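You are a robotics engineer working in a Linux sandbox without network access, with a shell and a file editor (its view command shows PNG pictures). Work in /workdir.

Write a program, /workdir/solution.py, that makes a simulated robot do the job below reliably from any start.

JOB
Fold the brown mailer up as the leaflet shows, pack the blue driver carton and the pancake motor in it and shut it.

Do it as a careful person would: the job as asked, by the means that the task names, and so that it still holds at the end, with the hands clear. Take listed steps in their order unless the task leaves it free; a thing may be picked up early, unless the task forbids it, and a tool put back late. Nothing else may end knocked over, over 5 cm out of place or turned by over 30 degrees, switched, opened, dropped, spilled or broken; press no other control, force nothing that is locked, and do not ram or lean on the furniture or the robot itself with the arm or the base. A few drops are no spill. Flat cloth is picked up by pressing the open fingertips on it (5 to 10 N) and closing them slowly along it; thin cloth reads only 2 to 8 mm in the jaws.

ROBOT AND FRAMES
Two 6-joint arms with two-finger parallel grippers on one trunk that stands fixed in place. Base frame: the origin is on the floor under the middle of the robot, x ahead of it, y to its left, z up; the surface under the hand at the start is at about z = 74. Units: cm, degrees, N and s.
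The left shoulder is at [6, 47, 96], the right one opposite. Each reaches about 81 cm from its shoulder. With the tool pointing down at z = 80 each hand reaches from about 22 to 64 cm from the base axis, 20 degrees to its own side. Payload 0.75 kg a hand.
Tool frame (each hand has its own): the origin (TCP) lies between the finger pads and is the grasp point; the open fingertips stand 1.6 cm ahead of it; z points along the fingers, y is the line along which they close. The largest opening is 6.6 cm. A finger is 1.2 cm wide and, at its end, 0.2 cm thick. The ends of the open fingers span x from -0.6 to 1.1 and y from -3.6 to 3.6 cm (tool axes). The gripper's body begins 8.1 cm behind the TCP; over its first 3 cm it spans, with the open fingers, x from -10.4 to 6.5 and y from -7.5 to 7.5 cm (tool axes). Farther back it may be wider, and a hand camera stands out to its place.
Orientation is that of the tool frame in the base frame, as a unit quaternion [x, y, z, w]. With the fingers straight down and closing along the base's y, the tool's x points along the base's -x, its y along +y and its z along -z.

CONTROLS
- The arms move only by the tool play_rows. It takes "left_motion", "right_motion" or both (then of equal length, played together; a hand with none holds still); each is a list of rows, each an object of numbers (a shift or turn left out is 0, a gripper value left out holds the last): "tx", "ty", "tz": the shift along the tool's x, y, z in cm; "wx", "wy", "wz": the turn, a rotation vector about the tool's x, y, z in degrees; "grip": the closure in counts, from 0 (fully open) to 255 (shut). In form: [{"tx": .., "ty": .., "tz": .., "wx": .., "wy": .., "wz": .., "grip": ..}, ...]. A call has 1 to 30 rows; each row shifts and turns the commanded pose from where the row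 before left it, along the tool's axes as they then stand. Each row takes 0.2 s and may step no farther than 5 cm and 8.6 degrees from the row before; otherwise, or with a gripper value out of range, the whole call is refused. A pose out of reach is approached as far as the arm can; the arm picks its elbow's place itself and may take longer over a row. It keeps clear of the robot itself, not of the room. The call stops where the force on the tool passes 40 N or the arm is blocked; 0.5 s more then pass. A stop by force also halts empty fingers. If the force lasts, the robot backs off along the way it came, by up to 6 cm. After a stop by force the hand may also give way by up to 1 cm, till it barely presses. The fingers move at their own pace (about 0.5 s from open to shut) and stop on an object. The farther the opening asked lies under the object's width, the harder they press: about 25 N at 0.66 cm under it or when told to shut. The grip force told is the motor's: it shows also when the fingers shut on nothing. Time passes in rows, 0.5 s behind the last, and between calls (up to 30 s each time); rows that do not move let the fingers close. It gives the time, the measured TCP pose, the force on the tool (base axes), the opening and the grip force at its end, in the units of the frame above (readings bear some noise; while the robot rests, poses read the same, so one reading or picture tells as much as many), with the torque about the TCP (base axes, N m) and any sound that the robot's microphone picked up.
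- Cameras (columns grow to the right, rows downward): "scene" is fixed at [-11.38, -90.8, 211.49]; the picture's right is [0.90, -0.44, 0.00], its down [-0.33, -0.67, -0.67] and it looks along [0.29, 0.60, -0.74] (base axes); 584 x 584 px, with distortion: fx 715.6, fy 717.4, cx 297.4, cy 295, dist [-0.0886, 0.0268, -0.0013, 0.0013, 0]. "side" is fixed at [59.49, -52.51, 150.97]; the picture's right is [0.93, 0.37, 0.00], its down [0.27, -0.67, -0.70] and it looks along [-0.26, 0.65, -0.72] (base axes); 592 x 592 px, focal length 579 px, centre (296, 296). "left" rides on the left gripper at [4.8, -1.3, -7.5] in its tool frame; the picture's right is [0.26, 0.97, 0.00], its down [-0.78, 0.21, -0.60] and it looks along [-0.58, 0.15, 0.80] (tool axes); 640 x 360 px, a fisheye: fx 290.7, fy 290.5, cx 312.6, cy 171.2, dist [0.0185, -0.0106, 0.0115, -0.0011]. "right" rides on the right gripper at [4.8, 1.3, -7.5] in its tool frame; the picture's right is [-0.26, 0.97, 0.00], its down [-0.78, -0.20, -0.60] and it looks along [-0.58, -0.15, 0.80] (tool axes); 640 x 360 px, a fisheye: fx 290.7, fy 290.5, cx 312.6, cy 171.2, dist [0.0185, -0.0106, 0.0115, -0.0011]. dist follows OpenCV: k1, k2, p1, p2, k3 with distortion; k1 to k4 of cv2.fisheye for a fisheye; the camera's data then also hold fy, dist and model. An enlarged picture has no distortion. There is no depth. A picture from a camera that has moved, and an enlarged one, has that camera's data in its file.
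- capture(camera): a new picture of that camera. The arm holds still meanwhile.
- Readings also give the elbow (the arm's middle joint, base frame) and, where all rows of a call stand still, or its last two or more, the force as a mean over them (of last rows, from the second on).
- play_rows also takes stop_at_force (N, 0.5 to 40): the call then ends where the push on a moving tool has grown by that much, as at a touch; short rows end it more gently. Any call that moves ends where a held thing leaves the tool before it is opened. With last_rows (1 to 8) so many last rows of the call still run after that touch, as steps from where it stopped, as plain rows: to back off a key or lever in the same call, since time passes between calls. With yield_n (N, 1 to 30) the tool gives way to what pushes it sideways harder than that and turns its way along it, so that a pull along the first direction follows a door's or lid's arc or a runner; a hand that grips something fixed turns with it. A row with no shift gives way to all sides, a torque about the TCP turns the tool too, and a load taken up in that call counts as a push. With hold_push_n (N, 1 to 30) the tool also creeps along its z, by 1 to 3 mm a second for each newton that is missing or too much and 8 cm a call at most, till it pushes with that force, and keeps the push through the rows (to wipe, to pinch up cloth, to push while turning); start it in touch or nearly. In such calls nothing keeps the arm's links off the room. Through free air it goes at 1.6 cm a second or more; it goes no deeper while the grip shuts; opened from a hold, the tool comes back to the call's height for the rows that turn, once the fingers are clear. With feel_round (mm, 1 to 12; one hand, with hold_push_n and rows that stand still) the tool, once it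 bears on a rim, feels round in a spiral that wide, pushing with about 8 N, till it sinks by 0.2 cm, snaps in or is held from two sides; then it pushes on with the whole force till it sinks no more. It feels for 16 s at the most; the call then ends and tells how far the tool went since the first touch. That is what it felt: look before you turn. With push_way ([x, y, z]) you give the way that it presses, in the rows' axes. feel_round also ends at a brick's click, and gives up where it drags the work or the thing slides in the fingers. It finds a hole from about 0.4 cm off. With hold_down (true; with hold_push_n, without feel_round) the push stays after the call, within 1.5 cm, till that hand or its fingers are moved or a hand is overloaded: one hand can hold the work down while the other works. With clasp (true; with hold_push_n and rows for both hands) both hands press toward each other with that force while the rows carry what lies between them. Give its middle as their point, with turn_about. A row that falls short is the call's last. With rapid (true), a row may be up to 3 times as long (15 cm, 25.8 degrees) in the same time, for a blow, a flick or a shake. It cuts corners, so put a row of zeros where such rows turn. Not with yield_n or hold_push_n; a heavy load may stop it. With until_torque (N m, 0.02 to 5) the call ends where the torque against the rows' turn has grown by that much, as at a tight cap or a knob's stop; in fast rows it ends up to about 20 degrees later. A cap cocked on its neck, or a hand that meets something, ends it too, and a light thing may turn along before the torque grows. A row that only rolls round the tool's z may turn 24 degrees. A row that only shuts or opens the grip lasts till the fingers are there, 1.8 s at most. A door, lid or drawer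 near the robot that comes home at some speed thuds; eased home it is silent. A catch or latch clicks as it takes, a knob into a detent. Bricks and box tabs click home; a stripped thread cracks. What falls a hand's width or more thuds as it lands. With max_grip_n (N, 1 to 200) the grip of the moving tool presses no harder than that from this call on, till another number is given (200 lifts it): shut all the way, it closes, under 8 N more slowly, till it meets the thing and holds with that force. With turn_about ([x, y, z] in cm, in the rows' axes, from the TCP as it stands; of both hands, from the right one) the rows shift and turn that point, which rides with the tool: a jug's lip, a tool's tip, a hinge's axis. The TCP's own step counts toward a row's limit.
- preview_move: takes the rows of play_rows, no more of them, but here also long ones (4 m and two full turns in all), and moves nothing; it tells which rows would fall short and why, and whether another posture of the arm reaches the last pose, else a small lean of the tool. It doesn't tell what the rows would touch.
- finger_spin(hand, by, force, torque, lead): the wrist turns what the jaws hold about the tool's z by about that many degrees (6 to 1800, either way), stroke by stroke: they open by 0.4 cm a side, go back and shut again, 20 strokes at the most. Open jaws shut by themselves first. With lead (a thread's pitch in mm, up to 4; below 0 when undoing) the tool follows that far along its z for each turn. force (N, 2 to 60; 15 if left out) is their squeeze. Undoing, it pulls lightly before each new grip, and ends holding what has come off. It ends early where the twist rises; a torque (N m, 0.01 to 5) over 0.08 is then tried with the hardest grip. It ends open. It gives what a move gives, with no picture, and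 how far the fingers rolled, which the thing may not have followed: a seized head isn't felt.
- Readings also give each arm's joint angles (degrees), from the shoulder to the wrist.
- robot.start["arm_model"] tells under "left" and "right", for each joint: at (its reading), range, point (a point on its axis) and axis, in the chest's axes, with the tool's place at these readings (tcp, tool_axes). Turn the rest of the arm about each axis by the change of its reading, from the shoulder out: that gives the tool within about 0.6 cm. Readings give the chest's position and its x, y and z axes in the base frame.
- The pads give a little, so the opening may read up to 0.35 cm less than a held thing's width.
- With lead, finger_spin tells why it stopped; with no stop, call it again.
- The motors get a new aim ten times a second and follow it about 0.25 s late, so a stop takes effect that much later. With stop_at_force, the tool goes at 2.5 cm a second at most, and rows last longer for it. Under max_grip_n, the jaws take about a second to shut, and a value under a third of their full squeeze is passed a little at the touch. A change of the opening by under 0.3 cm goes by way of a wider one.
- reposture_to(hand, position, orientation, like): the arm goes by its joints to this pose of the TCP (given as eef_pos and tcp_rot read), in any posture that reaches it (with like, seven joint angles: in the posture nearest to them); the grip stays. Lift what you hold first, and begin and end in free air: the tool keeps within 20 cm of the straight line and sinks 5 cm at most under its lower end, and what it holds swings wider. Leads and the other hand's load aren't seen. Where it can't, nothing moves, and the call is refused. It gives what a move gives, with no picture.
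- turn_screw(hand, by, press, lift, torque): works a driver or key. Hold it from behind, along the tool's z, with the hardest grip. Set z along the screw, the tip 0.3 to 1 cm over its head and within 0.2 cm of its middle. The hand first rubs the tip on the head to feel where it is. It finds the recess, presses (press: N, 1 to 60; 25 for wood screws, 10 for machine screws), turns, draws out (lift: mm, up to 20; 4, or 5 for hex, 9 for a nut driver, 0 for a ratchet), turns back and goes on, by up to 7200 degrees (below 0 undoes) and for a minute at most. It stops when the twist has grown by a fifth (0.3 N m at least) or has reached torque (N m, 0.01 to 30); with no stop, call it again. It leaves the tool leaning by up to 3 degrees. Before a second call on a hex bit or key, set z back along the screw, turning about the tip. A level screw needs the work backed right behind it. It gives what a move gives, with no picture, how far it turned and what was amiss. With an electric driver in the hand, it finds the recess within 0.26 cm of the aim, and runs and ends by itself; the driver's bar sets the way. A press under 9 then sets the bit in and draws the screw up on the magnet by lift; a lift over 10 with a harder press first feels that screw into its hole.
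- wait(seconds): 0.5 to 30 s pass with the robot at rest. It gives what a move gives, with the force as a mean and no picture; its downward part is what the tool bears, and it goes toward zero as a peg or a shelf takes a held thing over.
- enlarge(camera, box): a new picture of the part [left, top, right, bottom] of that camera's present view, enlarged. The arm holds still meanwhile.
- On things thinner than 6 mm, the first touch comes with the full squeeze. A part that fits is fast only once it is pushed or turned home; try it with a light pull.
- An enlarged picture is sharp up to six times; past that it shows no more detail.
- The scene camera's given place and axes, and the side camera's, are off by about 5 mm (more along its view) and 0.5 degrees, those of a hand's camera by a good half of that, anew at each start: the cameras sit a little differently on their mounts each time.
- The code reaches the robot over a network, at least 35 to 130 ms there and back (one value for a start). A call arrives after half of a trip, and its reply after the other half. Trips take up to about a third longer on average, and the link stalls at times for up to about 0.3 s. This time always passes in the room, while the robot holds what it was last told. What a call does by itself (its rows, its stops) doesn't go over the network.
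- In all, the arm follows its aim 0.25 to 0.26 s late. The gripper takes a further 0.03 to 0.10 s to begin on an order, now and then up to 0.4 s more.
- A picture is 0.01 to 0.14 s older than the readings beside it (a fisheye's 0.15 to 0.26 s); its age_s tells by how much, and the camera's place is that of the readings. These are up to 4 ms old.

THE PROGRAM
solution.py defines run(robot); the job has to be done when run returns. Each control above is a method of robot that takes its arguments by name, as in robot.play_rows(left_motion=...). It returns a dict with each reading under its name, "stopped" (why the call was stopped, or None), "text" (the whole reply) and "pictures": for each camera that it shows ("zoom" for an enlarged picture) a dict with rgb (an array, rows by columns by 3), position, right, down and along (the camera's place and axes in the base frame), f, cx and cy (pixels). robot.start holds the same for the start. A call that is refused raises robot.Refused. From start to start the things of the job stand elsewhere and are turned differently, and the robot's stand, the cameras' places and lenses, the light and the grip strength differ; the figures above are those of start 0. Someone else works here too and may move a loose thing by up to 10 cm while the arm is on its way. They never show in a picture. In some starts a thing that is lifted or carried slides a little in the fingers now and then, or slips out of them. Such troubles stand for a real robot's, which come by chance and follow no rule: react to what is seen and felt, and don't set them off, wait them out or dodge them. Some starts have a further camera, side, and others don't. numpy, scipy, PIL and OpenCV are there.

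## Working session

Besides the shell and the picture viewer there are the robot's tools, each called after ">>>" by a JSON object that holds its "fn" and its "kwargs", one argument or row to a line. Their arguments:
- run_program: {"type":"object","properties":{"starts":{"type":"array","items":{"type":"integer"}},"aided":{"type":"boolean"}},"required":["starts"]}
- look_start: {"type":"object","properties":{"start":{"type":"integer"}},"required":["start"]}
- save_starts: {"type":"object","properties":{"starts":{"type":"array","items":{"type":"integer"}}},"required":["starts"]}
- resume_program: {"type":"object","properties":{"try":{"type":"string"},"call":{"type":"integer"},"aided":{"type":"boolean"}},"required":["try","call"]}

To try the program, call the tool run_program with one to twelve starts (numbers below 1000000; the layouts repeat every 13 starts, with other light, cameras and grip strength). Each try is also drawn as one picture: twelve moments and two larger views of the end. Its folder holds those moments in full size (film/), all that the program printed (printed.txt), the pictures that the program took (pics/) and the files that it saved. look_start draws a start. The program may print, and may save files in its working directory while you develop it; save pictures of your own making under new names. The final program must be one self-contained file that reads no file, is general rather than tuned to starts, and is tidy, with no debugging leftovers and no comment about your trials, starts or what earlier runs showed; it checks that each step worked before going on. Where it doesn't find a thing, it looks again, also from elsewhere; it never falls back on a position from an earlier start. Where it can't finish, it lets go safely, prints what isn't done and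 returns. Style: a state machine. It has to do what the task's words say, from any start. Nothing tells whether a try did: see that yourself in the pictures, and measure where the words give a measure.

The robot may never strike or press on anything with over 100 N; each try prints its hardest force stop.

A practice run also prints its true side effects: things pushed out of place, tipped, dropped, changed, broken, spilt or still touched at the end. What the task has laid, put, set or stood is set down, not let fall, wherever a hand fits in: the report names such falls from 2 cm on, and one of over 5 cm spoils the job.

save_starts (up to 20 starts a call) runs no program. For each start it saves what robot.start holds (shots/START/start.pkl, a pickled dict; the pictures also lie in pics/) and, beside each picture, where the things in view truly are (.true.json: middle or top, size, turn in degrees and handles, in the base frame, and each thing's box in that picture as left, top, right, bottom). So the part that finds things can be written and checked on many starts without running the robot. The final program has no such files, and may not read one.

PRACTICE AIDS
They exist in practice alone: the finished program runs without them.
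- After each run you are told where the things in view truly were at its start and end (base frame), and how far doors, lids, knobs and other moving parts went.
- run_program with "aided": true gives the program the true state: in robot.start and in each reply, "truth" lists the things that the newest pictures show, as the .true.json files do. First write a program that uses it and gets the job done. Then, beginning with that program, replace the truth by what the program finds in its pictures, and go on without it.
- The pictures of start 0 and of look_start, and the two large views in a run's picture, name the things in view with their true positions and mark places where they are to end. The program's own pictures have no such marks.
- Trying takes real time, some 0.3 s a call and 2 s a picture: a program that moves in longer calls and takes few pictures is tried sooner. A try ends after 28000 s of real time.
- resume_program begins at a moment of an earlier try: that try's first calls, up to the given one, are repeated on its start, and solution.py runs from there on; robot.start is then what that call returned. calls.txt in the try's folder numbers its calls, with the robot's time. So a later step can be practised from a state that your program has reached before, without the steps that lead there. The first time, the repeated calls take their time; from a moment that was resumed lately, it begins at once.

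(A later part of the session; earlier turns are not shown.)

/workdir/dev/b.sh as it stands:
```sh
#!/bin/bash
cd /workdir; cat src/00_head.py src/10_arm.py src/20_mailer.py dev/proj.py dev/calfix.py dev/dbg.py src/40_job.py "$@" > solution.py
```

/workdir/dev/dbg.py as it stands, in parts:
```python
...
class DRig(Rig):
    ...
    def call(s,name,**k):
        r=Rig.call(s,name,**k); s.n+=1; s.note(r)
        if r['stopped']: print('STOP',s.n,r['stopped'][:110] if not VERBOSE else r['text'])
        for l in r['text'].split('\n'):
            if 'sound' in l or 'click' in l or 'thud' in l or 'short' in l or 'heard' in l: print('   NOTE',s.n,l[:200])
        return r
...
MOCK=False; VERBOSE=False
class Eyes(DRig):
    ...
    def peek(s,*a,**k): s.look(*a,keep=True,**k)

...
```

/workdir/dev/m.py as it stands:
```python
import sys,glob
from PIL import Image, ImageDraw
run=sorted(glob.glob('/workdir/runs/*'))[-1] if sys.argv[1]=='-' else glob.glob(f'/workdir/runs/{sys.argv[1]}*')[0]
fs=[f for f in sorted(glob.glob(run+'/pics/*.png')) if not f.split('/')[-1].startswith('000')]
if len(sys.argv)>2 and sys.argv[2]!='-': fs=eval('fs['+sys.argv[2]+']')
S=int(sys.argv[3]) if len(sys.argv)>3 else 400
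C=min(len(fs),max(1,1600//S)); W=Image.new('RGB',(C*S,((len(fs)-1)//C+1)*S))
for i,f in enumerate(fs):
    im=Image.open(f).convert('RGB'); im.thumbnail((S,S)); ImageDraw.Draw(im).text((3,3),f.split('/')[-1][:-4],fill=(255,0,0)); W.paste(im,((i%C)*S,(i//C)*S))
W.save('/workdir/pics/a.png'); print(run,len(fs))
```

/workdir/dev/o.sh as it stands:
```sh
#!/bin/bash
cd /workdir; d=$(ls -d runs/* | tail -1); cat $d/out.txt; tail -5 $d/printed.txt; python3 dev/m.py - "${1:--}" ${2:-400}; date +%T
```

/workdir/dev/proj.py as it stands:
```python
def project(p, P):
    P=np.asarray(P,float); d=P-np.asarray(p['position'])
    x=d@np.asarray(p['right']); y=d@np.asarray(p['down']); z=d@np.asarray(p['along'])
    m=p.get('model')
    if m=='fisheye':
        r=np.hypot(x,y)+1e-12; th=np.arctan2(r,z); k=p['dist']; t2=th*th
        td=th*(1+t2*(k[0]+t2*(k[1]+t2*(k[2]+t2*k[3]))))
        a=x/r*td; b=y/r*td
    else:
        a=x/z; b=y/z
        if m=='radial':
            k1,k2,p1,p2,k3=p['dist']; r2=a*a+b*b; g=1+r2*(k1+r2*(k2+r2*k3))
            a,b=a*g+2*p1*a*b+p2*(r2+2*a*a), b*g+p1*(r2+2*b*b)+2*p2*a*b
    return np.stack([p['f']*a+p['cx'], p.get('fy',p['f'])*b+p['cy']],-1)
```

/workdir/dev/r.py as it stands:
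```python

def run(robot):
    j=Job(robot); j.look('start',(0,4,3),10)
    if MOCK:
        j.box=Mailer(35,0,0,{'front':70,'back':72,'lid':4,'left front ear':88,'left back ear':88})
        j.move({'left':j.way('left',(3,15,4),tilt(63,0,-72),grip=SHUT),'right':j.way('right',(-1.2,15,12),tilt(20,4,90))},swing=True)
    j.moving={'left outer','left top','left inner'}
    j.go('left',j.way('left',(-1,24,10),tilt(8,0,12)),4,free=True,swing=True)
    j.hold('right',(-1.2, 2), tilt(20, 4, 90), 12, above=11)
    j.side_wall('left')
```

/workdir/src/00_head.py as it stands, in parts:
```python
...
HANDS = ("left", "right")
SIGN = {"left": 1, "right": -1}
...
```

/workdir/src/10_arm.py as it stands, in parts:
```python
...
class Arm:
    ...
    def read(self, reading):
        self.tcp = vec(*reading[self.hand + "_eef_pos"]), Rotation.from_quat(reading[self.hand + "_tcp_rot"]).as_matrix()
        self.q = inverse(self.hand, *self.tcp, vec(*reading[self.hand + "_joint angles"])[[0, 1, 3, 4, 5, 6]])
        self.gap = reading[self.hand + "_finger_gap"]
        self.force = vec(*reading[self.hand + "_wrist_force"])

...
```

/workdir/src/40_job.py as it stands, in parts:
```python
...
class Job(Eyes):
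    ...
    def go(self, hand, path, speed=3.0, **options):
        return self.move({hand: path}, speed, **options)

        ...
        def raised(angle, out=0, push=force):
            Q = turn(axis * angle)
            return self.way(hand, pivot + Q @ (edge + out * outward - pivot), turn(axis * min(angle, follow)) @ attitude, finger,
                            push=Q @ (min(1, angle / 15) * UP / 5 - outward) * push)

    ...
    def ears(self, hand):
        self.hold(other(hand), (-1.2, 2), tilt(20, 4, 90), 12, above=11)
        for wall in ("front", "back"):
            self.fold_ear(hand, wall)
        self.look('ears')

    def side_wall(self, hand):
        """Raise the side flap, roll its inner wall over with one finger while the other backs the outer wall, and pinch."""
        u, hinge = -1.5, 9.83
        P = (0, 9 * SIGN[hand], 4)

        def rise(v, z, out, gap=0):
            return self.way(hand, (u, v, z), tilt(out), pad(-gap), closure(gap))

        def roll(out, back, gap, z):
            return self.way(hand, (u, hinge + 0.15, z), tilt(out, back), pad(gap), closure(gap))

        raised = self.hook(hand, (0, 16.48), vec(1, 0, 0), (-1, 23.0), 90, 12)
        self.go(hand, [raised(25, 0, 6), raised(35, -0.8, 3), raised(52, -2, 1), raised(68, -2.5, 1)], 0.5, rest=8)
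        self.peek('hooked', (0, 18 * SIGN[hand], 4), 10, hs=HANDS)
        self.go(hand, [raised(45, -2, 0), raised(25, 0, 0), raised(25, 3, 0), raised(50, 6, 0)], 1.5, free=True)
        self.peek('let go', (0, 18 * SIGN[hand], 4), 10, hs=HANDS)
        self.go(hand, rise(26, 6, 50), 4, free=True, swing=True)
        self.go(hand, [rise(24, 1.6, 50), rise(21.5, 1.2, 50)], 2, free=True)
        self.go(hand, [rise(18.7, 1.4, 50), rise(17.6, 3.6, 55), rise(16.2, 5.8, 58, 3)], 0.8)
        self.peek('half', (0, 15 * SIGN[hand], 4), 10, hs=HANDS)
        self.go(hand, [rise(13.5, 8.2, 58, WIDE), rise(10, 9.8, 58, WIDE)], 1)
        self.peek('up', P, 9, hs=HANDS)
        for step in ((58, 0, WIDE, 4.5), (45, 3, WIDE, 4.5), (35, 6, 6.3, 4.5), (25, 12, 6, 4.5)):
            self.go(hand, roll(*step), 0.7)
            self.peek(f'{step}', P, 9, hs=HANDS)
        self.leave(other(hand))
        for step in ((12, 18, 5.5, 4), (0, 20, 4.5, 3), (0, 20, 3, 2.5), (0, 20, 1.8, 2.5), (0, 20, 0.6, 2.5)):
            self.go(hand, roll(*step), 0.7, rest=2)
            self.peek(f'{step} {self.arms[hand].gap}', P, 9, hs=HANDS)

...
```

>>> {"fn": "resume_program", "kwargs": {
  "try": "049_start7",
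  "call": 124,
  "aided": true
}}

```text
start 7: the program crashed; ended at 275 s after 17 calls; force stops 1, the hardest at 40 N; side effects: none; picture: runs/055_start7/film.png
truly, at the start (base frame, cm): brown mailer middle [30.1, 9.2, 74.1], turned -80.0 degrees; blue driver carton middle [46.9, 43.0, 74.9], turned -20.0 degrees; brown mailer inside top [30.5, 9.3, 74.3], turned -80.0 degrees; pancake motor middle [35.3, -25.2, 74.9], turned -84.0 degrees; brown mailer left lid wing middle [45.8, 23.3, 74.1], turned to 0.0 degrees (shut 90.0, open 0.0); brown mailer right outer wall middle [32.4, -3.6, 74.1], turned to -0.0 degrees (shut 90.0, open 0.0); brown mailer right front ear middle [23.5, -4.3, 74.1], turned to -0.0 degrees (shut 90.0, open 0.0); brown mailer right wall top middle [33.0, -7.0, 74.1], turned to 0.0 degrees (shut 90.0, open 0.0); brown mailer left back ear middle [36.7, 22.7, 74.1], turned to 0.0 degrees (shut 90.0, open 0.0); brown mailer right inner wall middle [33.7, -10.4, 74.1], turned to 0.0 degrees (shut 90.0, open 0.0); brown mailer front wall middle [21.2, 7.6, 74.1], turned to 0.0 degrees (shut 90.0, open 0.0); brown mailer right back ear middle [41.0, -1.1, 74.1], turned to 0.0 degrees (shut 90.0, open 0.0); brown mailer left inner wall middle [26.5, 28.8, 74.1], turned to 0.0 degrees (shut 90.0, open 0.0); brown mailer left wall top middle [27.2, 25.4, 74.1], turned to 0.0 degrees (shut 90.0, open 0.0); brown mailer back wall middle [39.0, 10.8, 74.1], turned to -0.0 degrees (shut 90.0, open 0.0); brown mailer left outer wall middle [27.8, 22.0, 74.1], turned to -0.0 degrees (shut 90.0, open 0.0)
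truly, at the end (base frame, cm): brown mailer middle [36.5, 0.1, 74.2], turned -92.0 degrees; blue driver carton middle [46.9, 43.0, 74.9], turned -20.0 degrees; brown mailer inside top [36.9, 0.1, 74.3], turned -92.0 degrees; pancake motor middle [35.1, -42.9, 74.9], turned -84.0 degrees; brown mailer left inner wall middle [37.2, 20.0, 74.7], turned to 11.6 degrees (shut 90.0, open 0.0); brown mailer front wall middle [29.4, 0.4, 77.1], turned to 68.6 degrees (shut 90.0, open 0.0); brown mailer left wall top middle [37.1, 16.6, 74.2], turned to -1.0 degrees (shut 90.0, open 0.0); brown mailer back wall middle [43.4, -0.1, 77.1], turned to 70.5 degrees (shut 90.0, open 0.0); brown mailer right outer wall middle [36.0, -12.9, 74.2], turned to 0.1 degrees (shut 90.0, open 0.0); brown mailer right front ear middle [29.0, -11.7, 76.9], turned to -0.9 degrees (shut 90.0, open 0.0); brown mailer left outer wall middle [37.0, 13.1, 74.2], turned to 0.1 degrees (shut 90.0, open 0.0); brown mailer left front ear middle [32.3, 9.8, 77.9], turned to 89.5 degrees (shut 90.0, open 0.0); brown mailer right back ear middle [42.9, -12.2, 77.0], turned to -1.0 degrees (shut 90.0, open 0.0); brown mailer left back ear middle [41.3, 9.6, 77.9], turned to 86.3 degrees (shut 90.0, open 0.0); brown mailer right wall top middle [35.8, -16.3, 74.2], turned to -0.1 degrees (shut 90.0, open 0.0); brown mailer lid middle [46.0, -0.2, 85.6], turned to 3.4 degrees (shut 90.0, open 0.0)
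truly, parts that move: brown mailer left lid wing turns from 90 (shut) to 0 (open) degrees: 0 at the start, 0 to 1.1 on the way, 1 at the end; brown mailer right outer wall turns from 90 (shut) to 0 (open) degrees: -0 at the start, -0 to 0.1 on the way, 0.1 at the end; brown mailer right front ear turns from 90 (shut) to 0 (open) degrees: -0 at the start, -0.9 to -0 on the way, -0.9 at the end; brown mailer right wall top turns from 90 (shut) to 0 (open) degrees: 0 at the start, -0.1 to 0 on the way, -0.1 at the end; brown mailer left back ear turns from 90 (shut) to 0 (open) degrees: 0 at the start, 0 to 86.5 on the way, 86.3 at the end; brown mailer right inner wall turns from 90 (shut) to 0 (open) degrees: 0 at the start, 0 to 0.1 on the way, 0.1 at the end; brown mailer front wall turns from 90 (shut) to 0 (open) degrees: 0 at the start, 0 to 68.6 on the way, 68.6 at the end; brown mailer right back ear turns from 90 (shut) to 0 (open) degrees: 0 at the start, -1 to 0 on the way, -1 at the end
Traceback (most recent call last):
  File "solution.py", line 718, in run
    j.side_wall('left')
    ~~~~~~~~~~~^^^^^^^^
  File "solution.py", line 684, in side_wall
    self.go(hand, [rise(18.7, 1.4, 50), rise(17.6, 3.6, 55), rise(16.2, 5.8, 58, 3)], 0.8)
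    ~~~~~~~^^^^^^^^^^^^^^^^^^^^^^^^^^^^^^^^^^^^^^^^^^^^^^^^^^^^^^^^^^^^^^^^^^^^^^^^^^^^^^^
  File "solution.py", line 497, in go
    return self.move({hand: path}, speed, **options)
           ~~~~~~~~~^^^^^^^^^^^^^^^^^^^^^^^^^^^^^^^^
  File "solution.py", line 413, in move
    s.swinging=k.get('swing',False); return Rig.move(s,*a,**k)
                                            ~~~~~~~~^^^^^^^^^^
  File "solution.py", line 293, in move
    raise Trouble(reply["stopped"])
<run_path>.Trouble: stopped in row 3 (right hand): the force on the tool passed its limit at 40 N (the readings are from after the stop); the commanded pose is now the measured one
```

```bash
cd /workdir && dev/o.sh 2:
```

```text
[1 238s] start | box [35.4, 0.9, 74.1] 0.0 t0 Lbe=86.5 Lfe=89.6
[5 249s] pressed [-1.17  1.88  0.46] | r e=[0.02 0.11 0.16] F=[-3 -6 19] 
[8 254s] pressed [-1.1  23.79  0.07] | l e=[-0.11 -0.02  0.06] F=[ 1  2 12] 
[9 258s] at edge [-0.89 23.13  0.08] | l e=[ 0.07  0.11 -0.01] F=[-3 11  5] | r e=[0.04 0.11 0.15] F=[-3 -6 21] 
[10 260s] started [-0.88 22.87  2.08] | l e=[0.12 0.19 0.05] F=[-5 14  4] | r e=[0.04 0.11 0.15] F=[-3 -6 21] 
[12 265s] hooked | l e=[ 1.58  3.49 -0.08] F=[-10  28  15] | r e=[ 0.46 -0.28  0.17] F=[-2 -9 24] | box [36.1, 0.6, 74.1] -2.0 t0 B=70.9 F=68.6 Lbe=86.5 Lfe=89.6 Li=34.6 Lt=3.6
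[14 268s] let go | l e=[ 0.06 -0.04  0.07] F=[ 0  0 -6] | r e=[ 0.41 -0.21  0.16] F=[-2 -7 22] | box [36.0, 0.7, 74.1] -1.0 t0 B=70.9 F=68.6 Lbe=86.4 Lfe=89.6 Li=13.9
STOP 17 stopped in row 3 (right hand): the force on the tool passed its limit at 40 N (the readings are from after the
    s.swinging=k.get('swing',False); return Rig.move(s,*a,**k)
                                            ~~~~~~~~^^^^^^^^^^
  File "solution.py", line 293, in move
    raise Trouble(reply["stopped"])
<run_path>.Trouble: stopped in row 3 (right hand): the force on the tool passed its limit at 40 N (the readings are from after the stop); the commanded pose is now the measured one
/workdir/runs/055_start7 2
22:03:06
```

View /workdir/pics/a.png

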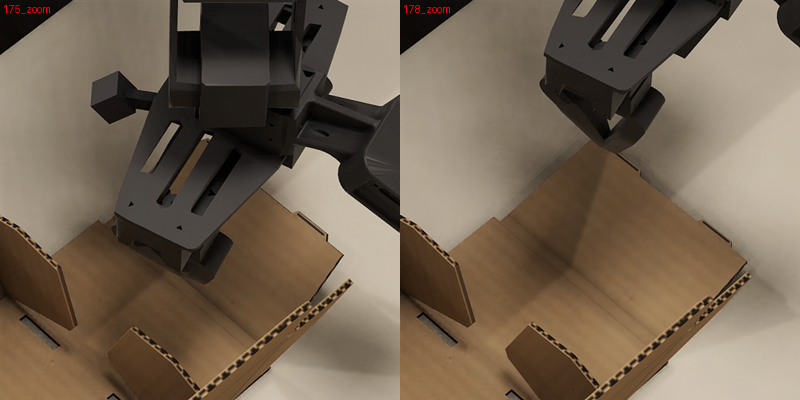

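```bash
cd /workdir && python3 - <<'EOF'
s=open('src/40_job.py').read()
s=s.replace("(-1, 23.0), 90, 12)","(-1, 23.0), 90, 0)")
s=s.replace("[raised(25, 0, 6), raised(35, -0.8, 3), raised(52, -2, 1), raised(68, -2.5, 1)], 0.5, rest=8)","[raised(25, 0, 6), raised(35, 0, 4), raised(50, -0.2, 3), raised(65, -0.5, 2), raised(80, -0.9, 1)], 0.5, rest=10)")
s=s.replace("[raised(45, -2, 0), raised(25, 0, 0), raised(25, 3, 0), raised(50, 6, 0)], 1.5, free=True)","[raised(62, -0.7, 0), raised(45, -0.3, 0), raised(35, 2, 0), raised(45, 6, 0)], 1, free=True)")
open('src/40_job.py','w').write(s)
EOF
dev/b.sh dev/r.py;  python3 dev/mock.py | grep -v '^\[' | head -3
```

```text
20 side_wall:689 [ 53  25 112  19  17  36] l -jointstep -17.3
22 side_wall:693 [ 59  28 106 -20  28  75] l -jointstep -13.9
23 side_wall:693 [ 62  34  97 -27  42  82] l fingers-left front ear 0.6
```

>>> {"fn": "resume_program", "kwargs": {
  "try": "049_start7",
  "call": 124,
  "aided": true
}}

```text
start 7: the program ran to its end; ended at 298 s after 39 calls; force stops 0; side effects: spares box left front ear is still touched; picture: runs/056_start7/film.png
truly, at the start (base frame, cm): brown mailer middle [30.1, 9.2, 74.1], turned -80.0 degrees; blue driver carton middle [46.9, 43.0, 74.9], turned -20.0 degrees; brown mailer inside top [30.5, 9.3, 74.3], turned -80.0 degrees; pancake motor middle [35.3, -25.2, 74.9], turned -84.0 degrees; brown mailer left lid wing middle [45.8, 23.3, 74.1], turned to 0.0 degrees (shut 90.0, open 0.0); brown mailer right outer wall middle [32.4, -3.6, 74.1], turned to -0.0 degrees (shut 90.0, open 0.0); brown mailer right front ear middle [23.5, -4.3, 74.1], turned to -0.0 degrees (shut 90.0, open 0.0); brown mailer right wall top middle [33.0, -7.0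, 74.1], turned to 0.0 degrees (shut 90.0, open 0.0); brown mailer left back ear middle [36.7, 22.7, 74.1], turned to 0.0 degrees (shut 90.0, open 0.0); brown mailer right inner wall middle [33.7, -10.4, 74.1], turned to 0.0 degrees (shut 90.0, open 0.0); brown mailer front wall middle [21.2, 7.6, 74.1], turned to 0.0 degrees (shut 90.0, open 0.0); brown mailer right back ear middle [41.0, -1.1, 74.1], turned to 0.0 degrees (shut 90.0, open 0.0); brown mailer left inner wall middle [26.5, 28.8, 74.1], turned to 0.0 degrees (shut 90.0, open 0.0); brown mailer left wall top middle [27.2, 25.4, 74.1], turned to 0.0 degrees (shut 90.0, open 0.0); brown mailer back wall middle [39.0, 10.8, 74.1], turned to -0.0 degrees (shut 90.0, open 0.0); brown mailer left outer wall middle [27.8, 22.0, 74.1], turned to -0.0 degrees (shut 90.0, open 0.0)
truly, at the end (base frame, cm): brown mailer middle [35.6, 0.8, 74.1], turned -89.0 degrees; blue driver carton middle [46.9, 43.0, 74.9], turned -20.0 degrees; brown mailer inside top [36.0, 0.8, 74.3], turned -89.0 degrees; pancake motor middle [35.1, -42.9, 74.9], turned -84.0 degrees; brown mailer left front ear middle [31.0, 10.3, 77.9], turned to 87.8 degrees (shut 90.0, open 0.0); brown mailer left outer wall middle [35.5, 13.8, 74.2], turned to 0.6 degrees (shut 90.0, open 0.0); brown mailer left back ear middle [40.0, 10.5, 77.9], turned to 86.4 degrees (shut 90.0, open 0.0); brown mailer left wall top middle [35.5, 17.3, 74.2], turned to -1.2 degrees (shut 90.0, open 0.0); brown mailer left inner wall middle [35.4, 20.7, 74.2], turned to 0.7 degrees (shut 90.0, open 0.0); brown mailer front wall middle [28.6, 0.7, 77.1], turned to 68.7 degrees (shut 90.0, open 0.0); brown mailer back wall middle [42.6, 0.9, 77.1], turned to 70.9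 degrees (shut 90.0, open 0.0); brown mailer left lid wing middle [45.0, 11.9, 85.7], turned to 1.0 degrees (shut 90.0, open 0.0); brown mailer right inner wall middle [35.9, -19.1, 74.2], turned to 0.1 degrees (shut 90.0, open 0.0); brown mailer right wall top middle [35.8, -15.7, 74.2], turned to -0.1 degrees (shut 90.0, open 0.0); brown mailer lid middle [45.2, 0.9, 85.6], turned to 3.4 degrees (shut 90.0, open 0.0); brown mailer right front ear middle [28.7, -11.4, 76.9], turned to -0.9 degrees (shut 90.0, open 0.0)
truly, parts that move: brown mailer left lid wing turns from 90 (shut) to 0 (open) degrees: 0 at the start, 0 to 1.1 on the way, 1 at the end; brown mailer right outer wall turns from 90 (shut) to 0 (open) degrees: -0 at the start, -0 to 0.1 on the way, 0.1 at the end; brown mailer right front ear turns from 90 (shut) to 0 (open) degrees: -0 at the start, -0.9 to -0 on the way, -0.9 at the end; brown mailer right wall top turns from 90 (shut) to 0 (open) degrees: 0 at the start, -0.1 to 0 on the way, -0.1 at the end; brown mailer left back ear turns from 90 (shut) to 0 (open) degrees: 0 at the start, 0 to 86.5 on the way, 86.4 at the end; brown mailer right inner wall turns from 90 (shut) to 0 (open) degrees: 0 at the start, 0 to 0.1 on the way, 0.1 at the end; brown mailer front wall turns from 90 (shut) to 0 (open) degrees: 0 at the start, 0 to 68.7 on the way, 68.7 at the end; brown mailer right back ear turns from 90 (shut) to 0 (open) degrees: 0 at the start, -1 to 0 on the way, -1 at the end
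```

```bash
cd /workdir && dev/o.sh 2:
```

```text
[1 238s] start | box [35.4, 0.9, 74.1] 0.0 t0 Lbe=86.5 Lfe=89.6
[5 249s] pressed [-1.19  1.92  0.46] | r e=[0.   0.08 0.16] F=[-6 -9 20] 
[8 254s] pressed [-1.28 23.74  0.06] | l e=[-0.27 -0.06  0.06] F=[ 0 -1 14] 
[9 258s] at edge [-1.16 23.4   0.07] | l e=[-0.13  0.38 -0.04] F=[-10  16   7] | r e=[0.02 0.08 0.15] F=[-4 -6 22] 
[10 261s] started [-0.94 23.11  2.  ] | l e=[ 0.06  0.42 -0.05] F=[-2 11 -5] | r e=[0.09 0.06 0.18] F=[-3 -6 22] 
[12 267s] hooked | l e=[-0.11 -0.   -0.09] F=[-4  5  1] | r e=[0.09 0.07 0.19] F=[-3 -5 20] | box [35.6, 1.0, 74.1] 0.0 t0 B=71.0 F=68.6 Lbe=86.4 Lfe=89.6 Li=0.6 Lo=0.8 Lt=-1.3
[14 270s] let go | l e=[-0.11 -0.05  0.01] F=[ 6 -5 -3] | r e=[0.1  0.08 0.19] F=[-2 -5 21] | box [35.6, 1.0, 74.1] 0.0 t0 B=71.0 F=68.6 Lbe=86.4 Lfe=89.6 Li=0.6 Lo=0.8 Lt=-1.3 lid=3.4
[18 278s] half | l e=[-0.01 -0.03  0.09] F=[ 4 -2 -6] | r e=[0.1  0.1  0.19] F=[-1 -5 20] | box [35.6, 1.1, 74.1] 0.0 t0 B=70.9 F=68.6 Lbe=86.4 Lfe=89.6 Li=0.6 Lo=0.7 Lt=-1.3
[20 280s] up | l e=[-0.13 -0.04  0.1 ] F=[ 0  1 -7] | r e=[0.11 0.1  0.19] F=[-2 -4 21] | box [35.6, 1.1, 74.1] 0.0 t0 B=70.9 F=68.6 Lbe=86.4 Lfe=89.6 Li=0.6 Lo=0.7 Lt=-1.3
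[22 282s] (58, 0, 6.6, 4.5) | l e=[-0.07  0.05 -0.04] F=[-4  3  4] | r e=[0.11 0.1  0.19] F=[-3 -4 21] | box [35.6, 1.1, 74.1] 0.0 t0 B=70.9 F=68.6 Lbe=86.4 Lfe=89.6 Li=0.6 Lo=0.7 Lt=-1.3
[24 284s] (45, 3, 6.6, 4.5) | l e=[-0.08 -0.04  0.1 ] F=[ 1 -1 -5] | r e=[0.11 0.1  0.19] F=[-2 -4 20] | box [35.6, 1.1, 74.1] 0.0 t0 B=70.9 F=68.6 Lbe=86.4 Lfe=89.6 Li=0.6 Lo=0.7 Lt=-1.2
[26 285s] (35, 6, 6.3, 4.5) | l e=[-0.06 -0.06  0.12] F=[ 0  1 -4] | r e=[0.11 0.11 0.19] F=[-3 -4 20] | box [35.6, 1.1, 74.1] 0.0 t0 B=70.9 F=68.6 Lbe=86.4 Lfe=89.6 Li=0.6 Lo=0.7 Lt=-1.2
[28 286s] (25, 12, 6, 4.5) | l e=[-0.09 -0.09  0.02] F=[-4  5  3] | r e=[0.11 0.11 0.19] F=[-2 -4 20] | box [35.6, 1.1, 74.1] 0.0 t0 B=70.9 F=68.6 Lbe=86.4 Lfe=89.6 Li=0.7 Lo=0.7 Lt=-1.2
[31 292s] (12, 18, 5.5, 4) 5.52 | l e=[-0.16 -0.08 -0.02] F=[-4  6  2] | r e=[-0.16  0.16  0.  ] F=[ 6  5 -2] | box [35.6, 1.0, 74.1] 0.0 t0 B=70.9 F=68.6 Lbe=86.4 Lfe=89.8 Li=0.7 Lo=0.7 Lt=-1.2 lid=3.4
[33 293s] (0, 20, 4.5, 3) 4.5 | l e=[-0.08 -0.03  0.01] F=[-3  6  2] | r e=[-0.19  0.14  0.  ] F=[ 6  5 -2] | box [35.6, 0.9, 74.1] 0.0 t0 B=70.9 F=68.6 Lbe=86.4 Lfe=89.8 Li=0.7 Lo=0.6 Lt=-1.2 lid=3.4
[35 295s] (0, 20, 3, 2.5) 2.98 | l e=[-0.06 -0.03  0.21] F=[ 4 -8 -5] | r e=[-0.19  0.13  0.01] F=[ 5  4 -3] | box [35.6, 0.8, 74.1] 1.0 t0 B=70.9 F=68.6 Lbe=86.4 Lfe=89.8 Li=0.7 Lo=0.6 Lt=-1.2 lid=3.4
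[37 296s] (0, 20, 1.8, 2.5) 1.81 | l e=[-0.03  0.    0.21] F=[ 4 -7 -4] | r e=[-0.23  0.12  0.  ] F=[ 4  3 -3] | box [35.6, 0.8, 74.1] 1.0 t0 B=70.9 F=68.6 Lbe=86.4 Lfe=89.8 Li=0.7 Lo=0.6 Lt=-1.2 lid=3.4
[39 298s] (0, 20, 0.6, 2.5) 0.59 | l e=[-0.08 -0.05  0.22] F=[ 5 -8 -4] | r e=[-0.24  0.12  0.  ] F=[ 4  3 -3] | box [35.6, 0.8, 74.1] 1.0 t0 B=70.9 F=68.7 Lbe=86.4 Lfe=87.8 Li=0.7 Lo=0.6 Lt=-1.2 lid=3.4
/workdir/runs/056_start7 13
22:05:49
```

View /workdir/pics/a.png

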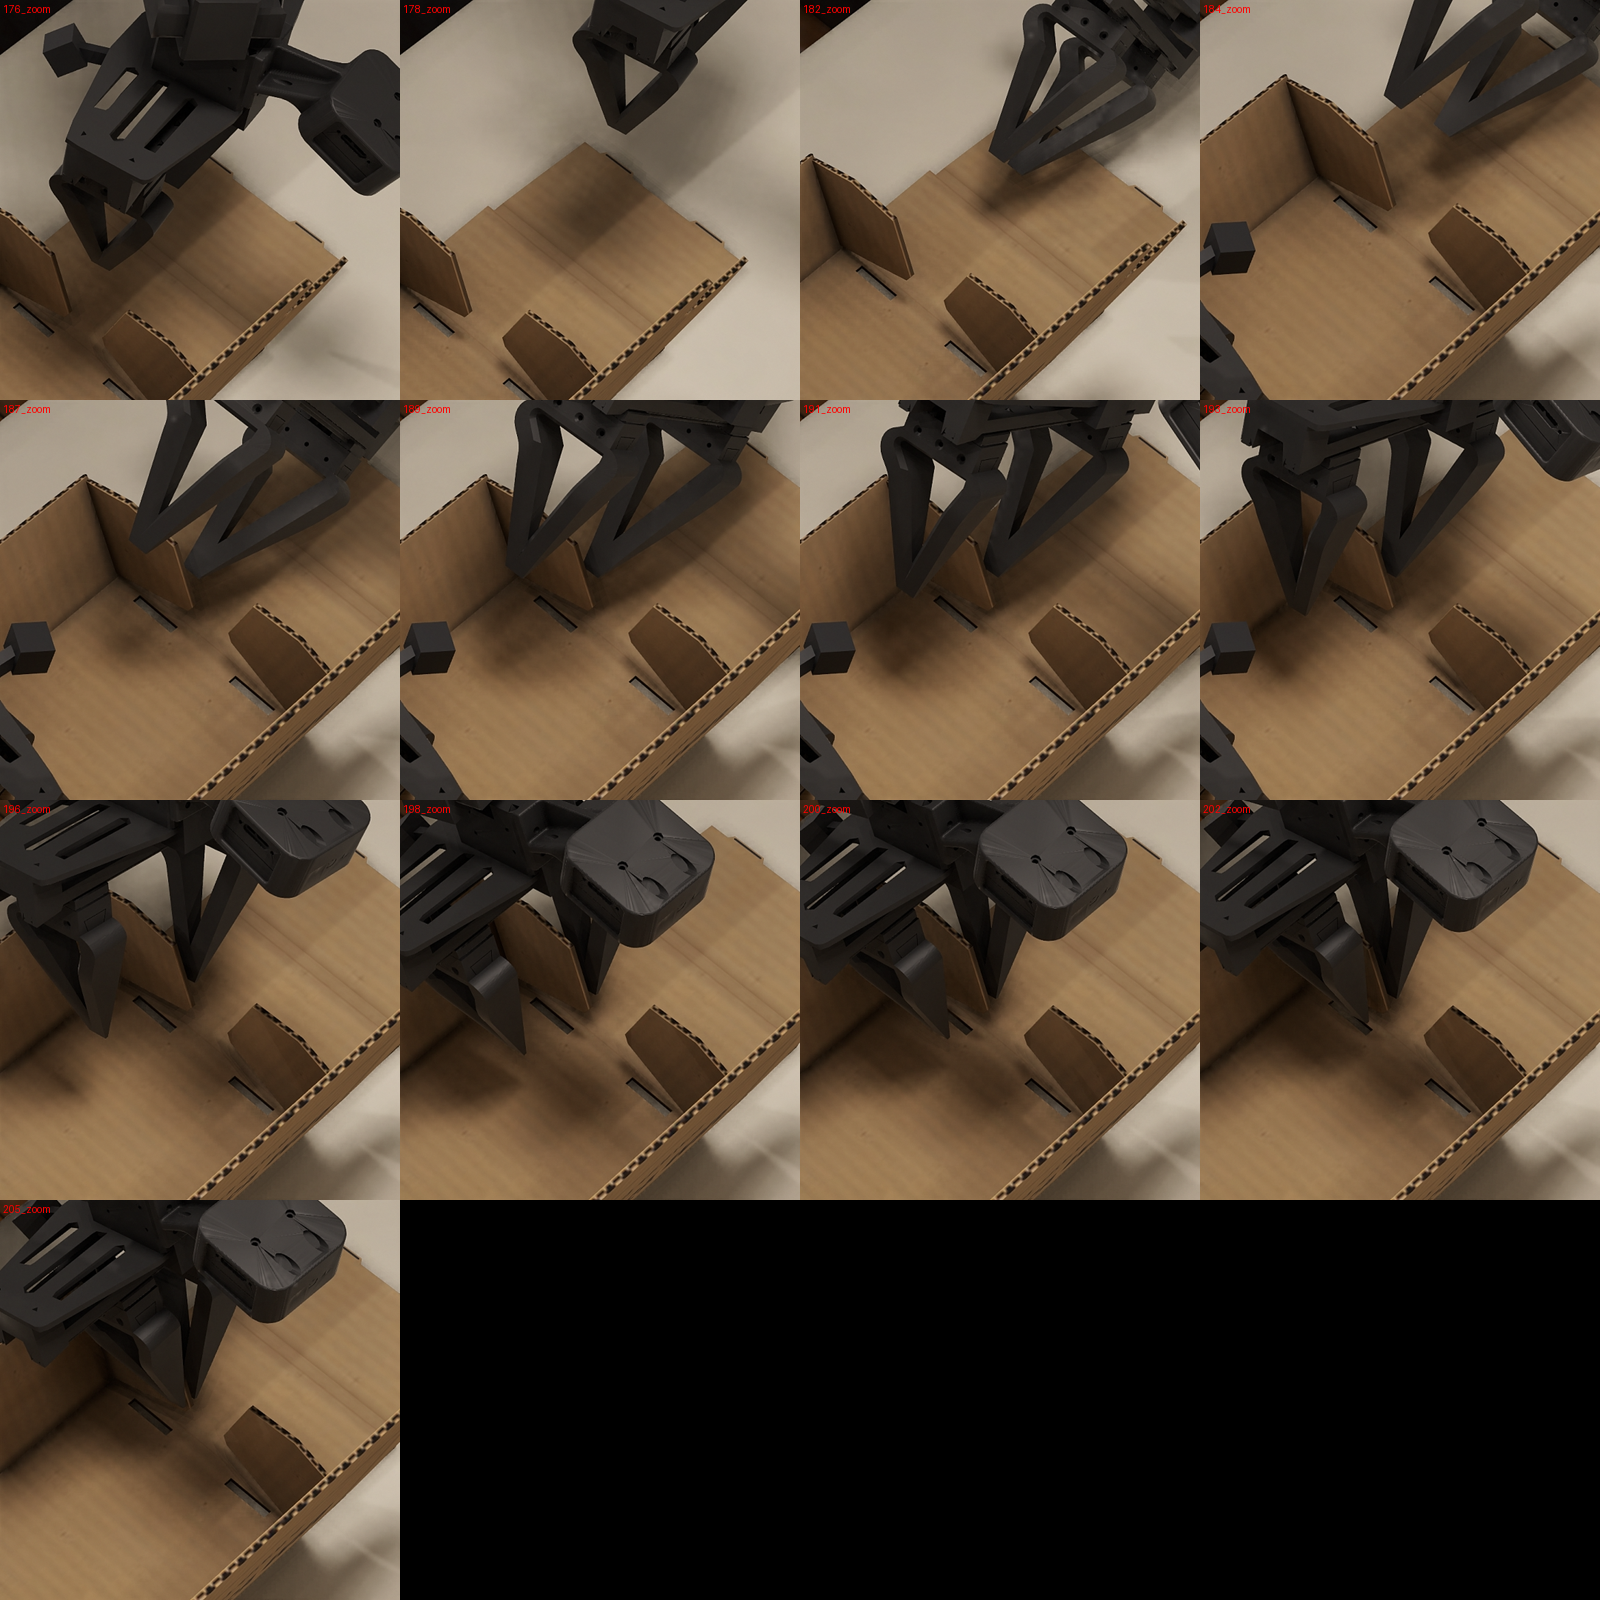

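```bash
cd /workdir && python3 - <<'EOF'
s=open('src/40_job.py').read()
s=s.replace("(-1, 23.0), 90, 0)","(0.4, 23.0), 90, 0)")
s=s.replace("[raised(25, 0, 6), raised(35, 0, 4), raised(50, -0.2, 3), raised(65, -0.5, 2), raised(80, -0.9, 1)], 0.5, rest=10)","[raised(a) for a in (28, 40, 52, 64, 75)], 0.4, rest=10)")
s=s.replace("[raised(62, -0.7, 0), raised(45, -0.3, 0), raised(35, 2, 0), raised(45, 6, 0)], 1, free=True)","[raised(62), raised(50, 0, 6), raised(40, 0, 4), raised(35, 2, 0), raised(45, 6, 0)], 0.7, free=True)")
s=s.replace("        self.go(hand, rise(26, 6, 50)","        if not MOCK and self.A['left inner'] + self.A['left top'] < 20: return\n        self.go(hand, rise(26, 6, 50)")
open('src/40_job.py','w').write(s)
EOF
dev/b.sh dev/r.py;  python3 dev/mock.py | grep -v '^\[' | head -3
```

```text
20 side_wall:690 [ 53  25 112  19  17  36] l -jointstep -17.3
22 side_wall:694 [ 59  28 106 -20  28  75] l -jointstep -13.9
23 side_wall:694 [ 62  34  97 -27  42  82] l fingers-left front ear 0.6
```

>>> {"fn": "resume_program", "kwargs": {
  "try": "049_start7",
  "call": 124,
  "aided": true
}}

```text
start 7: the program ran to its end; ended at 272 s after 14 calls; force stops 0; side effects: spares box is still touched; picture: runs/057_start7/film.png
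truly, at the start (base frame, cm): brown mailer middle [30.1, 9.2, 74.1], turned -80.0 degrees; blue driver carton middle [46.9, 43.0, 74.9], turned -20.0 degrees; brown mailer inside top [30.5, 9.3, 74.3], turned -80.0 degrees; pancake motor middle [35.3, -25.2, 74.9], turned -84.0 degrees; brown mailer left lid wing middle [45.8, 23.3, 74.1], turned to 0.0 degrees (shut 90.0, open 0.0); brown mailer right outer wall middle [32.4, -3.6, 74.1], turned to -0.0 degrees (shut 90.0, open 0.0); brown mailer right front ear middle [23.5, -4.3, 74.1], turned to -0.0 degrees (shut 90.0, open 0.0); brown mailer right wall top middle [33.0, -7.0, 74.1], turned to 0.0 degrees (shut 90.0, open 0.0); brown mailer left back ear middle [36.7, 22.7, 74.1], turned to 0.0 degrees (shut 90.0, open 0.0); brown mailer right inner wall middle [33.7, -10.4, 74.1], turned to 0.0 degrees (shut 90.0, open 0.0); brown mailer front wall middle [21.2, 7.6, 74.1], turned to 0.0 degrees (shut 90.0, open 0.0); brown mailer right back ear middle [41.0, -1.1, 74.1], turned to 0.0 degrees (shut 90.0, open 0.0); brown mailer left inner wall middle [26.5, 28.8, 74.1], turned to 0.0 degrees (shut 90.0, open 0.0); brown mailer left wall top middle [27.2, 25.4, 74.1], turned to 0.0 degrees (shut 90.0, open 0.0); brown mailer back wall middle [39.0, 10.8, 74.1], turned to -0.0 degrees (shut 90.0, open 0.0); brown mailer left outer wall middle [27.8, 22.0, 74.1], turned to -0.0 degrees (shut 90.0, open 0.0)
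truly, at the end (base frame, cm): brown mailer middle [35.6, 1.1, 74.1], turned -90.0 degrees; blue driver carton middle [46.9, 43.0, 74.9], turned -20.0 degrees; brown mailer inside top [36.0, 1.1, 74.3], turned -90.0 degrees; pancake motor middle [35.1, -42.9, 74.9], turned -84.0 degrees; brown mailer front wall middle [28.6, 1.0, 77.1], turned to 68.6 degrees (shut 90.0, open 0.0); brown mailer back wall middle [42.5, 1.1, 77.1], turned to 71.0 degrees (shut 90.0, open 0.0); brown mailer right outer wall middle [35.6, -11.9, 74.2], turned to 0.0 degrees (shut 90.0, open 0.0); brown mailer right front ear middle [28.6, -11.1, 76.9], turned to -0.9 degrees (shut 90.0, open 0.0); brown mailer left inner wall middle [35.6, 21.0, 74.2], turned to 2.5 degrees (shut 90.0, open 0.0); brown mailer left wall top middle [35.6, 17.5, 74.2], turned to -1.6 degrees (shut 90.0, open 0.0); brown mailer right back ear middle [42.6, -11.0, 77.0], turned to -1.0 degrees (shut 90.0, open 0.0); brown mailer left front ear middle [31.0, 10.6, 77.9], turned to 89.6 degrees (shut 90.0, open 0.0); brown mailer right wall top middle [35.6, -15.4, 74.2], turned to -0.1 degrees (shut 90.0, open 0.0); brown mailer left back ear middle [40.0, 10.7, 77.9], turned to 86.5 degrees (shut 90.0, open 0.0); brown mailer left outer wall middle [35.6, 14.1, 74.2], turned to 0.2 degrees (shut 90.0, open 0.0); brown mailer left lid wing middle [45.0, 12.1, 85.7], turned to 1.0 degrees (shut 90.0, open 0.0)
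truly, parts that move: brown mailer left lid wing turns from 90 (shut) to 0 (open) degrees: 0 at the start, 0 to 1.1 on the way, 1 at the end; brown mailer right outer wall turns from 90 (shut) to 0 (open) degrees: -0 at the start, -0 to -0 on the way, 0 at the end; brown mailer right front ear turns from 90 (shut) to 0 (open) degrees: -0 at the start, -0.9 to -0 on the way, -0.9 at the end; brown mailer right wall top turns from 90 (shut) to 0 (open) degrees: 0 at the start, -0.1 to 0 on the way, -0.1 at the end; brown mailer left back ear turns from 90 (shut) to 0 (open) degrees: 0 at the start, 0 to 86.5 on the way, 86.5 at the end; brown mailer right inner wall turns from 90 (shut) to 0 (open) degrees: 0 at the start, 0 to 0.1 on the way, 0.1 at the end; brown mailer front wall turns from 90 (shut) to 0 (open) degrees: 0 at the start, 0 to 68.6 on the way, 68.6 at the end; brown mailer right back ear turns from 90 (shut) to 0 (open) degrees: 0 at the start, -1 to 0 on the way, -1 at the end
```

```bash
cd /workdir && dev/o.sh 2:
```

```text
[1 238s] start | box [35.4, 0.9, 74.1] 0.0 t0 Lbe=86.5 Lfe=89.6
[5 249s] pressed [-1.19  1.92  0.46] | r e=[0.   0.08 0.16] F=[-6 -9 20] 
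[8 254s] pressed [ 0.13 23.81  0.06] | l e=[-0.26 -0.    0.05] F=[-2  1 12] 
[9 258s] at edge [ 0.24 23.12  0.04] | l e=[-0.16  0.1  -0.05] F=[-8 14  5] | r e=[0.02 0.08 0.15] F=[-3 -6 21] 
[10 261s] started [ 0.42 22.83  1.97] | l e=[-0.    0.14 -0.08] F=[-1  9 -5] | r e=[0.05 0.06 0.15] F=[-3 -6 21] 
[12 268s] hooked | l e=[-0.69 -0.32 -0.53] F=[-4  5  1] | r e=[0.06 0.08 0.18] F=[-3 -6 21] | box [35.6, 1.1, 74.1] 0.0 t0 B=71.0 F=68.6 Lbe=86.5 Lfe=89.6 Li=2.5 Lt=-1.6
[14 272s] let go | l e=[-0.16 -0.1   0.01] F=[ 6 -4 -4] | r e=[0.06 0.09 0.18] F=[-3 -5 21] | box [35.6, 1.1, 74.1] 0.0 t0 B=71.0 F=68.6 Lbe=86.5 Lfe=89.6 Li=2.5 Lt=-1.6
/workdir/runs/057_start7 2
22:07:55
```

```bash
cd /workdir && python3 - <<'EOF'
s=open('src/40_job.py').read()
s=s.replace("self.go(hand, [raised(a) for a in (28, 40, 52, 64, 75)], 0.4, rest=10)","""for a in (24, 32, 40, 48, 56):
            self.go(hand, raised(a, 0, 12), 0.2)
            self.peek(f'{a}', (0, 18 * SIGN[hand], 4), 10, hs=HANDS)
        self.call("wait", seconds=2)""")
s=s.replace("[raised(62), raised(50, 0, 6), raised(40, 0, 4), raised(35, 2, 0), raised(45, 6, 0)], 0.7, free=True)","[raised(42, 0, 10), raised(30, 0, 5), raised(28, 1, 0), raised(35, 6, 0)], 0.6, free=True)")
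open('src/40_job.py','w').write(s)
EOF
sed -i 's/90), 12, above/90), 15, above/' dev/r.py; dev/b.sh dev/r.py
```

```text
(no output)
```

>>> {"fn": "resume_program", "kwargs": {
  "try": "049_start7",
  "call": 124,
  "aided": true
}}

```text
start 7: the program ran to its end; ended at 304 s after 49 calls; force stops 0; side effects: spares box left side is still touched; spares box left inner is still touched; picture: runs/058_start7/film.png
truly, at the start (base frame, cm): brown mailer middle [30.1, 9.2, 74.1], turned -80.0 degrees; blue driver carton middle [46.9, 43.0, 74.9], turned -20.0 degrees; brown mailer inside top [30.5, 9.3, 74.3], turned -80.0 degrees; pancake motor middle [35.3, -25.2, 74.9], turned -84.0 degrees; brown mailer left lid wing middle [45.8, 23.3, 74.1], turned to 0.0 degrees (shut 90.0, open 0.0); brown mailer right outer wall middle [32.4, -3.6, 74.1], turned to -0.0 degrees (shut 90.0, open 0.0); brown mailer right front ear middle [23.5, -4.3, 74.1], turned to -0.0 degrees (shut 90.0, open 0.0); brown mailer right wall top middle [33.0, -7.0, 74.1], turned to 0.0 degrees (shut 90.0, open 0.0); brown mailer left back ear middle [36.7, 22.7, 74.1], turned to 0.0 degrees (shut 90.0, open 0.0); brown mailer right inner wall middle [33.7, -10.4, 74.1], turned to 0.0 degrees (shut 90.0, open 0.0); brown mailer front wall middle [21.2, 7.6, 74.1], turned to 0.0 degrees (shut 90.0, open 0.0); brown mailer right back ear middle [41.0, -1.1, 74.1], turned to 0.0 degrees (shut 90.0, open 0.0); brown mailer left inner wall middle [26.5, 28.8, 74.1], turned to 0.0 degrees (shut 90.0, open 0.0); brown mailer left wall top middle [27.2, 25.4, 74.1], turned to 0.0 degrees (shut 90.0, open 0.0); brown mailer back wall middle [39.0, 10.8, 74.1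], turned to -0.0 degrees (shut 90.0, open 0.0); brown mailer left outer wall middle [27.8, 22.0, 74.1], turned to -0.0 degrees (shut 90.0, open 0.0)
truly, at the end (base frame, cm): brown mailer middle [35.7, 0.9, 74.1], turned -89.0 degrees; blue driver carton middle [46.9, 43.0, 74.9], turned -20.0 degrees; brown mailer inside top [36.1, 0.9, 74.3], turned -89.0 degrees; pancake motor middle [35.1, -42.9, 74.9], turned -84.0 degrees; brown mailer left inner wall middle [35.6, 8.0, 79.4], turned to 111.8 degrees (shut 90.0, open 0.0); brown mailer left wall top middle [35.6, 10.7, 80.8], turned to 12.8 degrees (shut 90.0, open 0.0); brown mailer left outer wall middle [35.6, 10.7, 77.3], turned to 89.8 degrees (shut 90.0, open 0.0); brown mailer left front ear middle [31.0, 10.3, 77.9], turned to 89.4 degrees (shut 90.0, open 0.0); brown mailer left back ear middle [40.2, 10.5, 77.9], turned to 89.5 degrees (shut 90.0, open 0.0); brown mailer front wall middle [28.7, 0.8, 77.0], turned to 68.0 degrees (shut 90.0, open 0.0); brown mailer back wall middle [42.8, 1.0, 77.1], turned to 68.8 degrees (shut 90.0, open 0.0); brown mailer left lid wing middle [45.5, 12.1, 85.6], turned to 1.0 degrees (shut 90.0, open 0.0); brown mailer right inner wall middle [36.0, -19.0, 74.2], turned to 0.1 degrees (shut 90.0, open 0.0); brown mailer lid middle [45.7, 1.0, 85.5], turned to 3.1 degrees (shut 90.0, open 0.0); brown mailer right wall top middle [36.0, -15.6, 74.2], turned to -0.1 degrees (shut 90.0, open 0.0); brown mailer right front ear middle [28.8, -11.3, 76.9], turned to -0.9 degrees (shut 90.0, open 0.0)
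truly, parts that move: brown mailer left lid wing turns from 90 (shut) to 0 (open) degrees: 0 at the start, 0 to 1.1 on the way, 1 at the end; brown mailer right outer wall turns from 90 (shut) to 0 (open) degrees: -0 at the start, -0 to -0 on the way, 0 at the end; brown mailer right front ear turns from 90 (shut) to 0 (open) degrees: -0 at the start, -0.9 to -0 on the way, -0.9 at the end; brown mailer right wall top turns from 90 (shut) to 0 (open) degrees: 0 at the start, -0.1 to 0 on the way, -0.1 at the end; brown mailer left back ear turns from 90 (shut) to 0 (open) degrees: 0 at the start, 0 to 109.6 on the way, 89.5 at the end; brown mailer right inner wall turns from 90 (shut) to 0 (open) degrees: 0 at the start, 0 to 0.1 on the way, 0.1 at the end; brown mailer front wall turns from 90 (shut) to 0 (open) degrees: 0 at the start, 0 to 68.6 on the way, 68 at the end; brown mailer right back ear turns from 90 (shut) to 0 (open) degrees: 0 at the start, -1 to 0 on the way, -1 at the end
```

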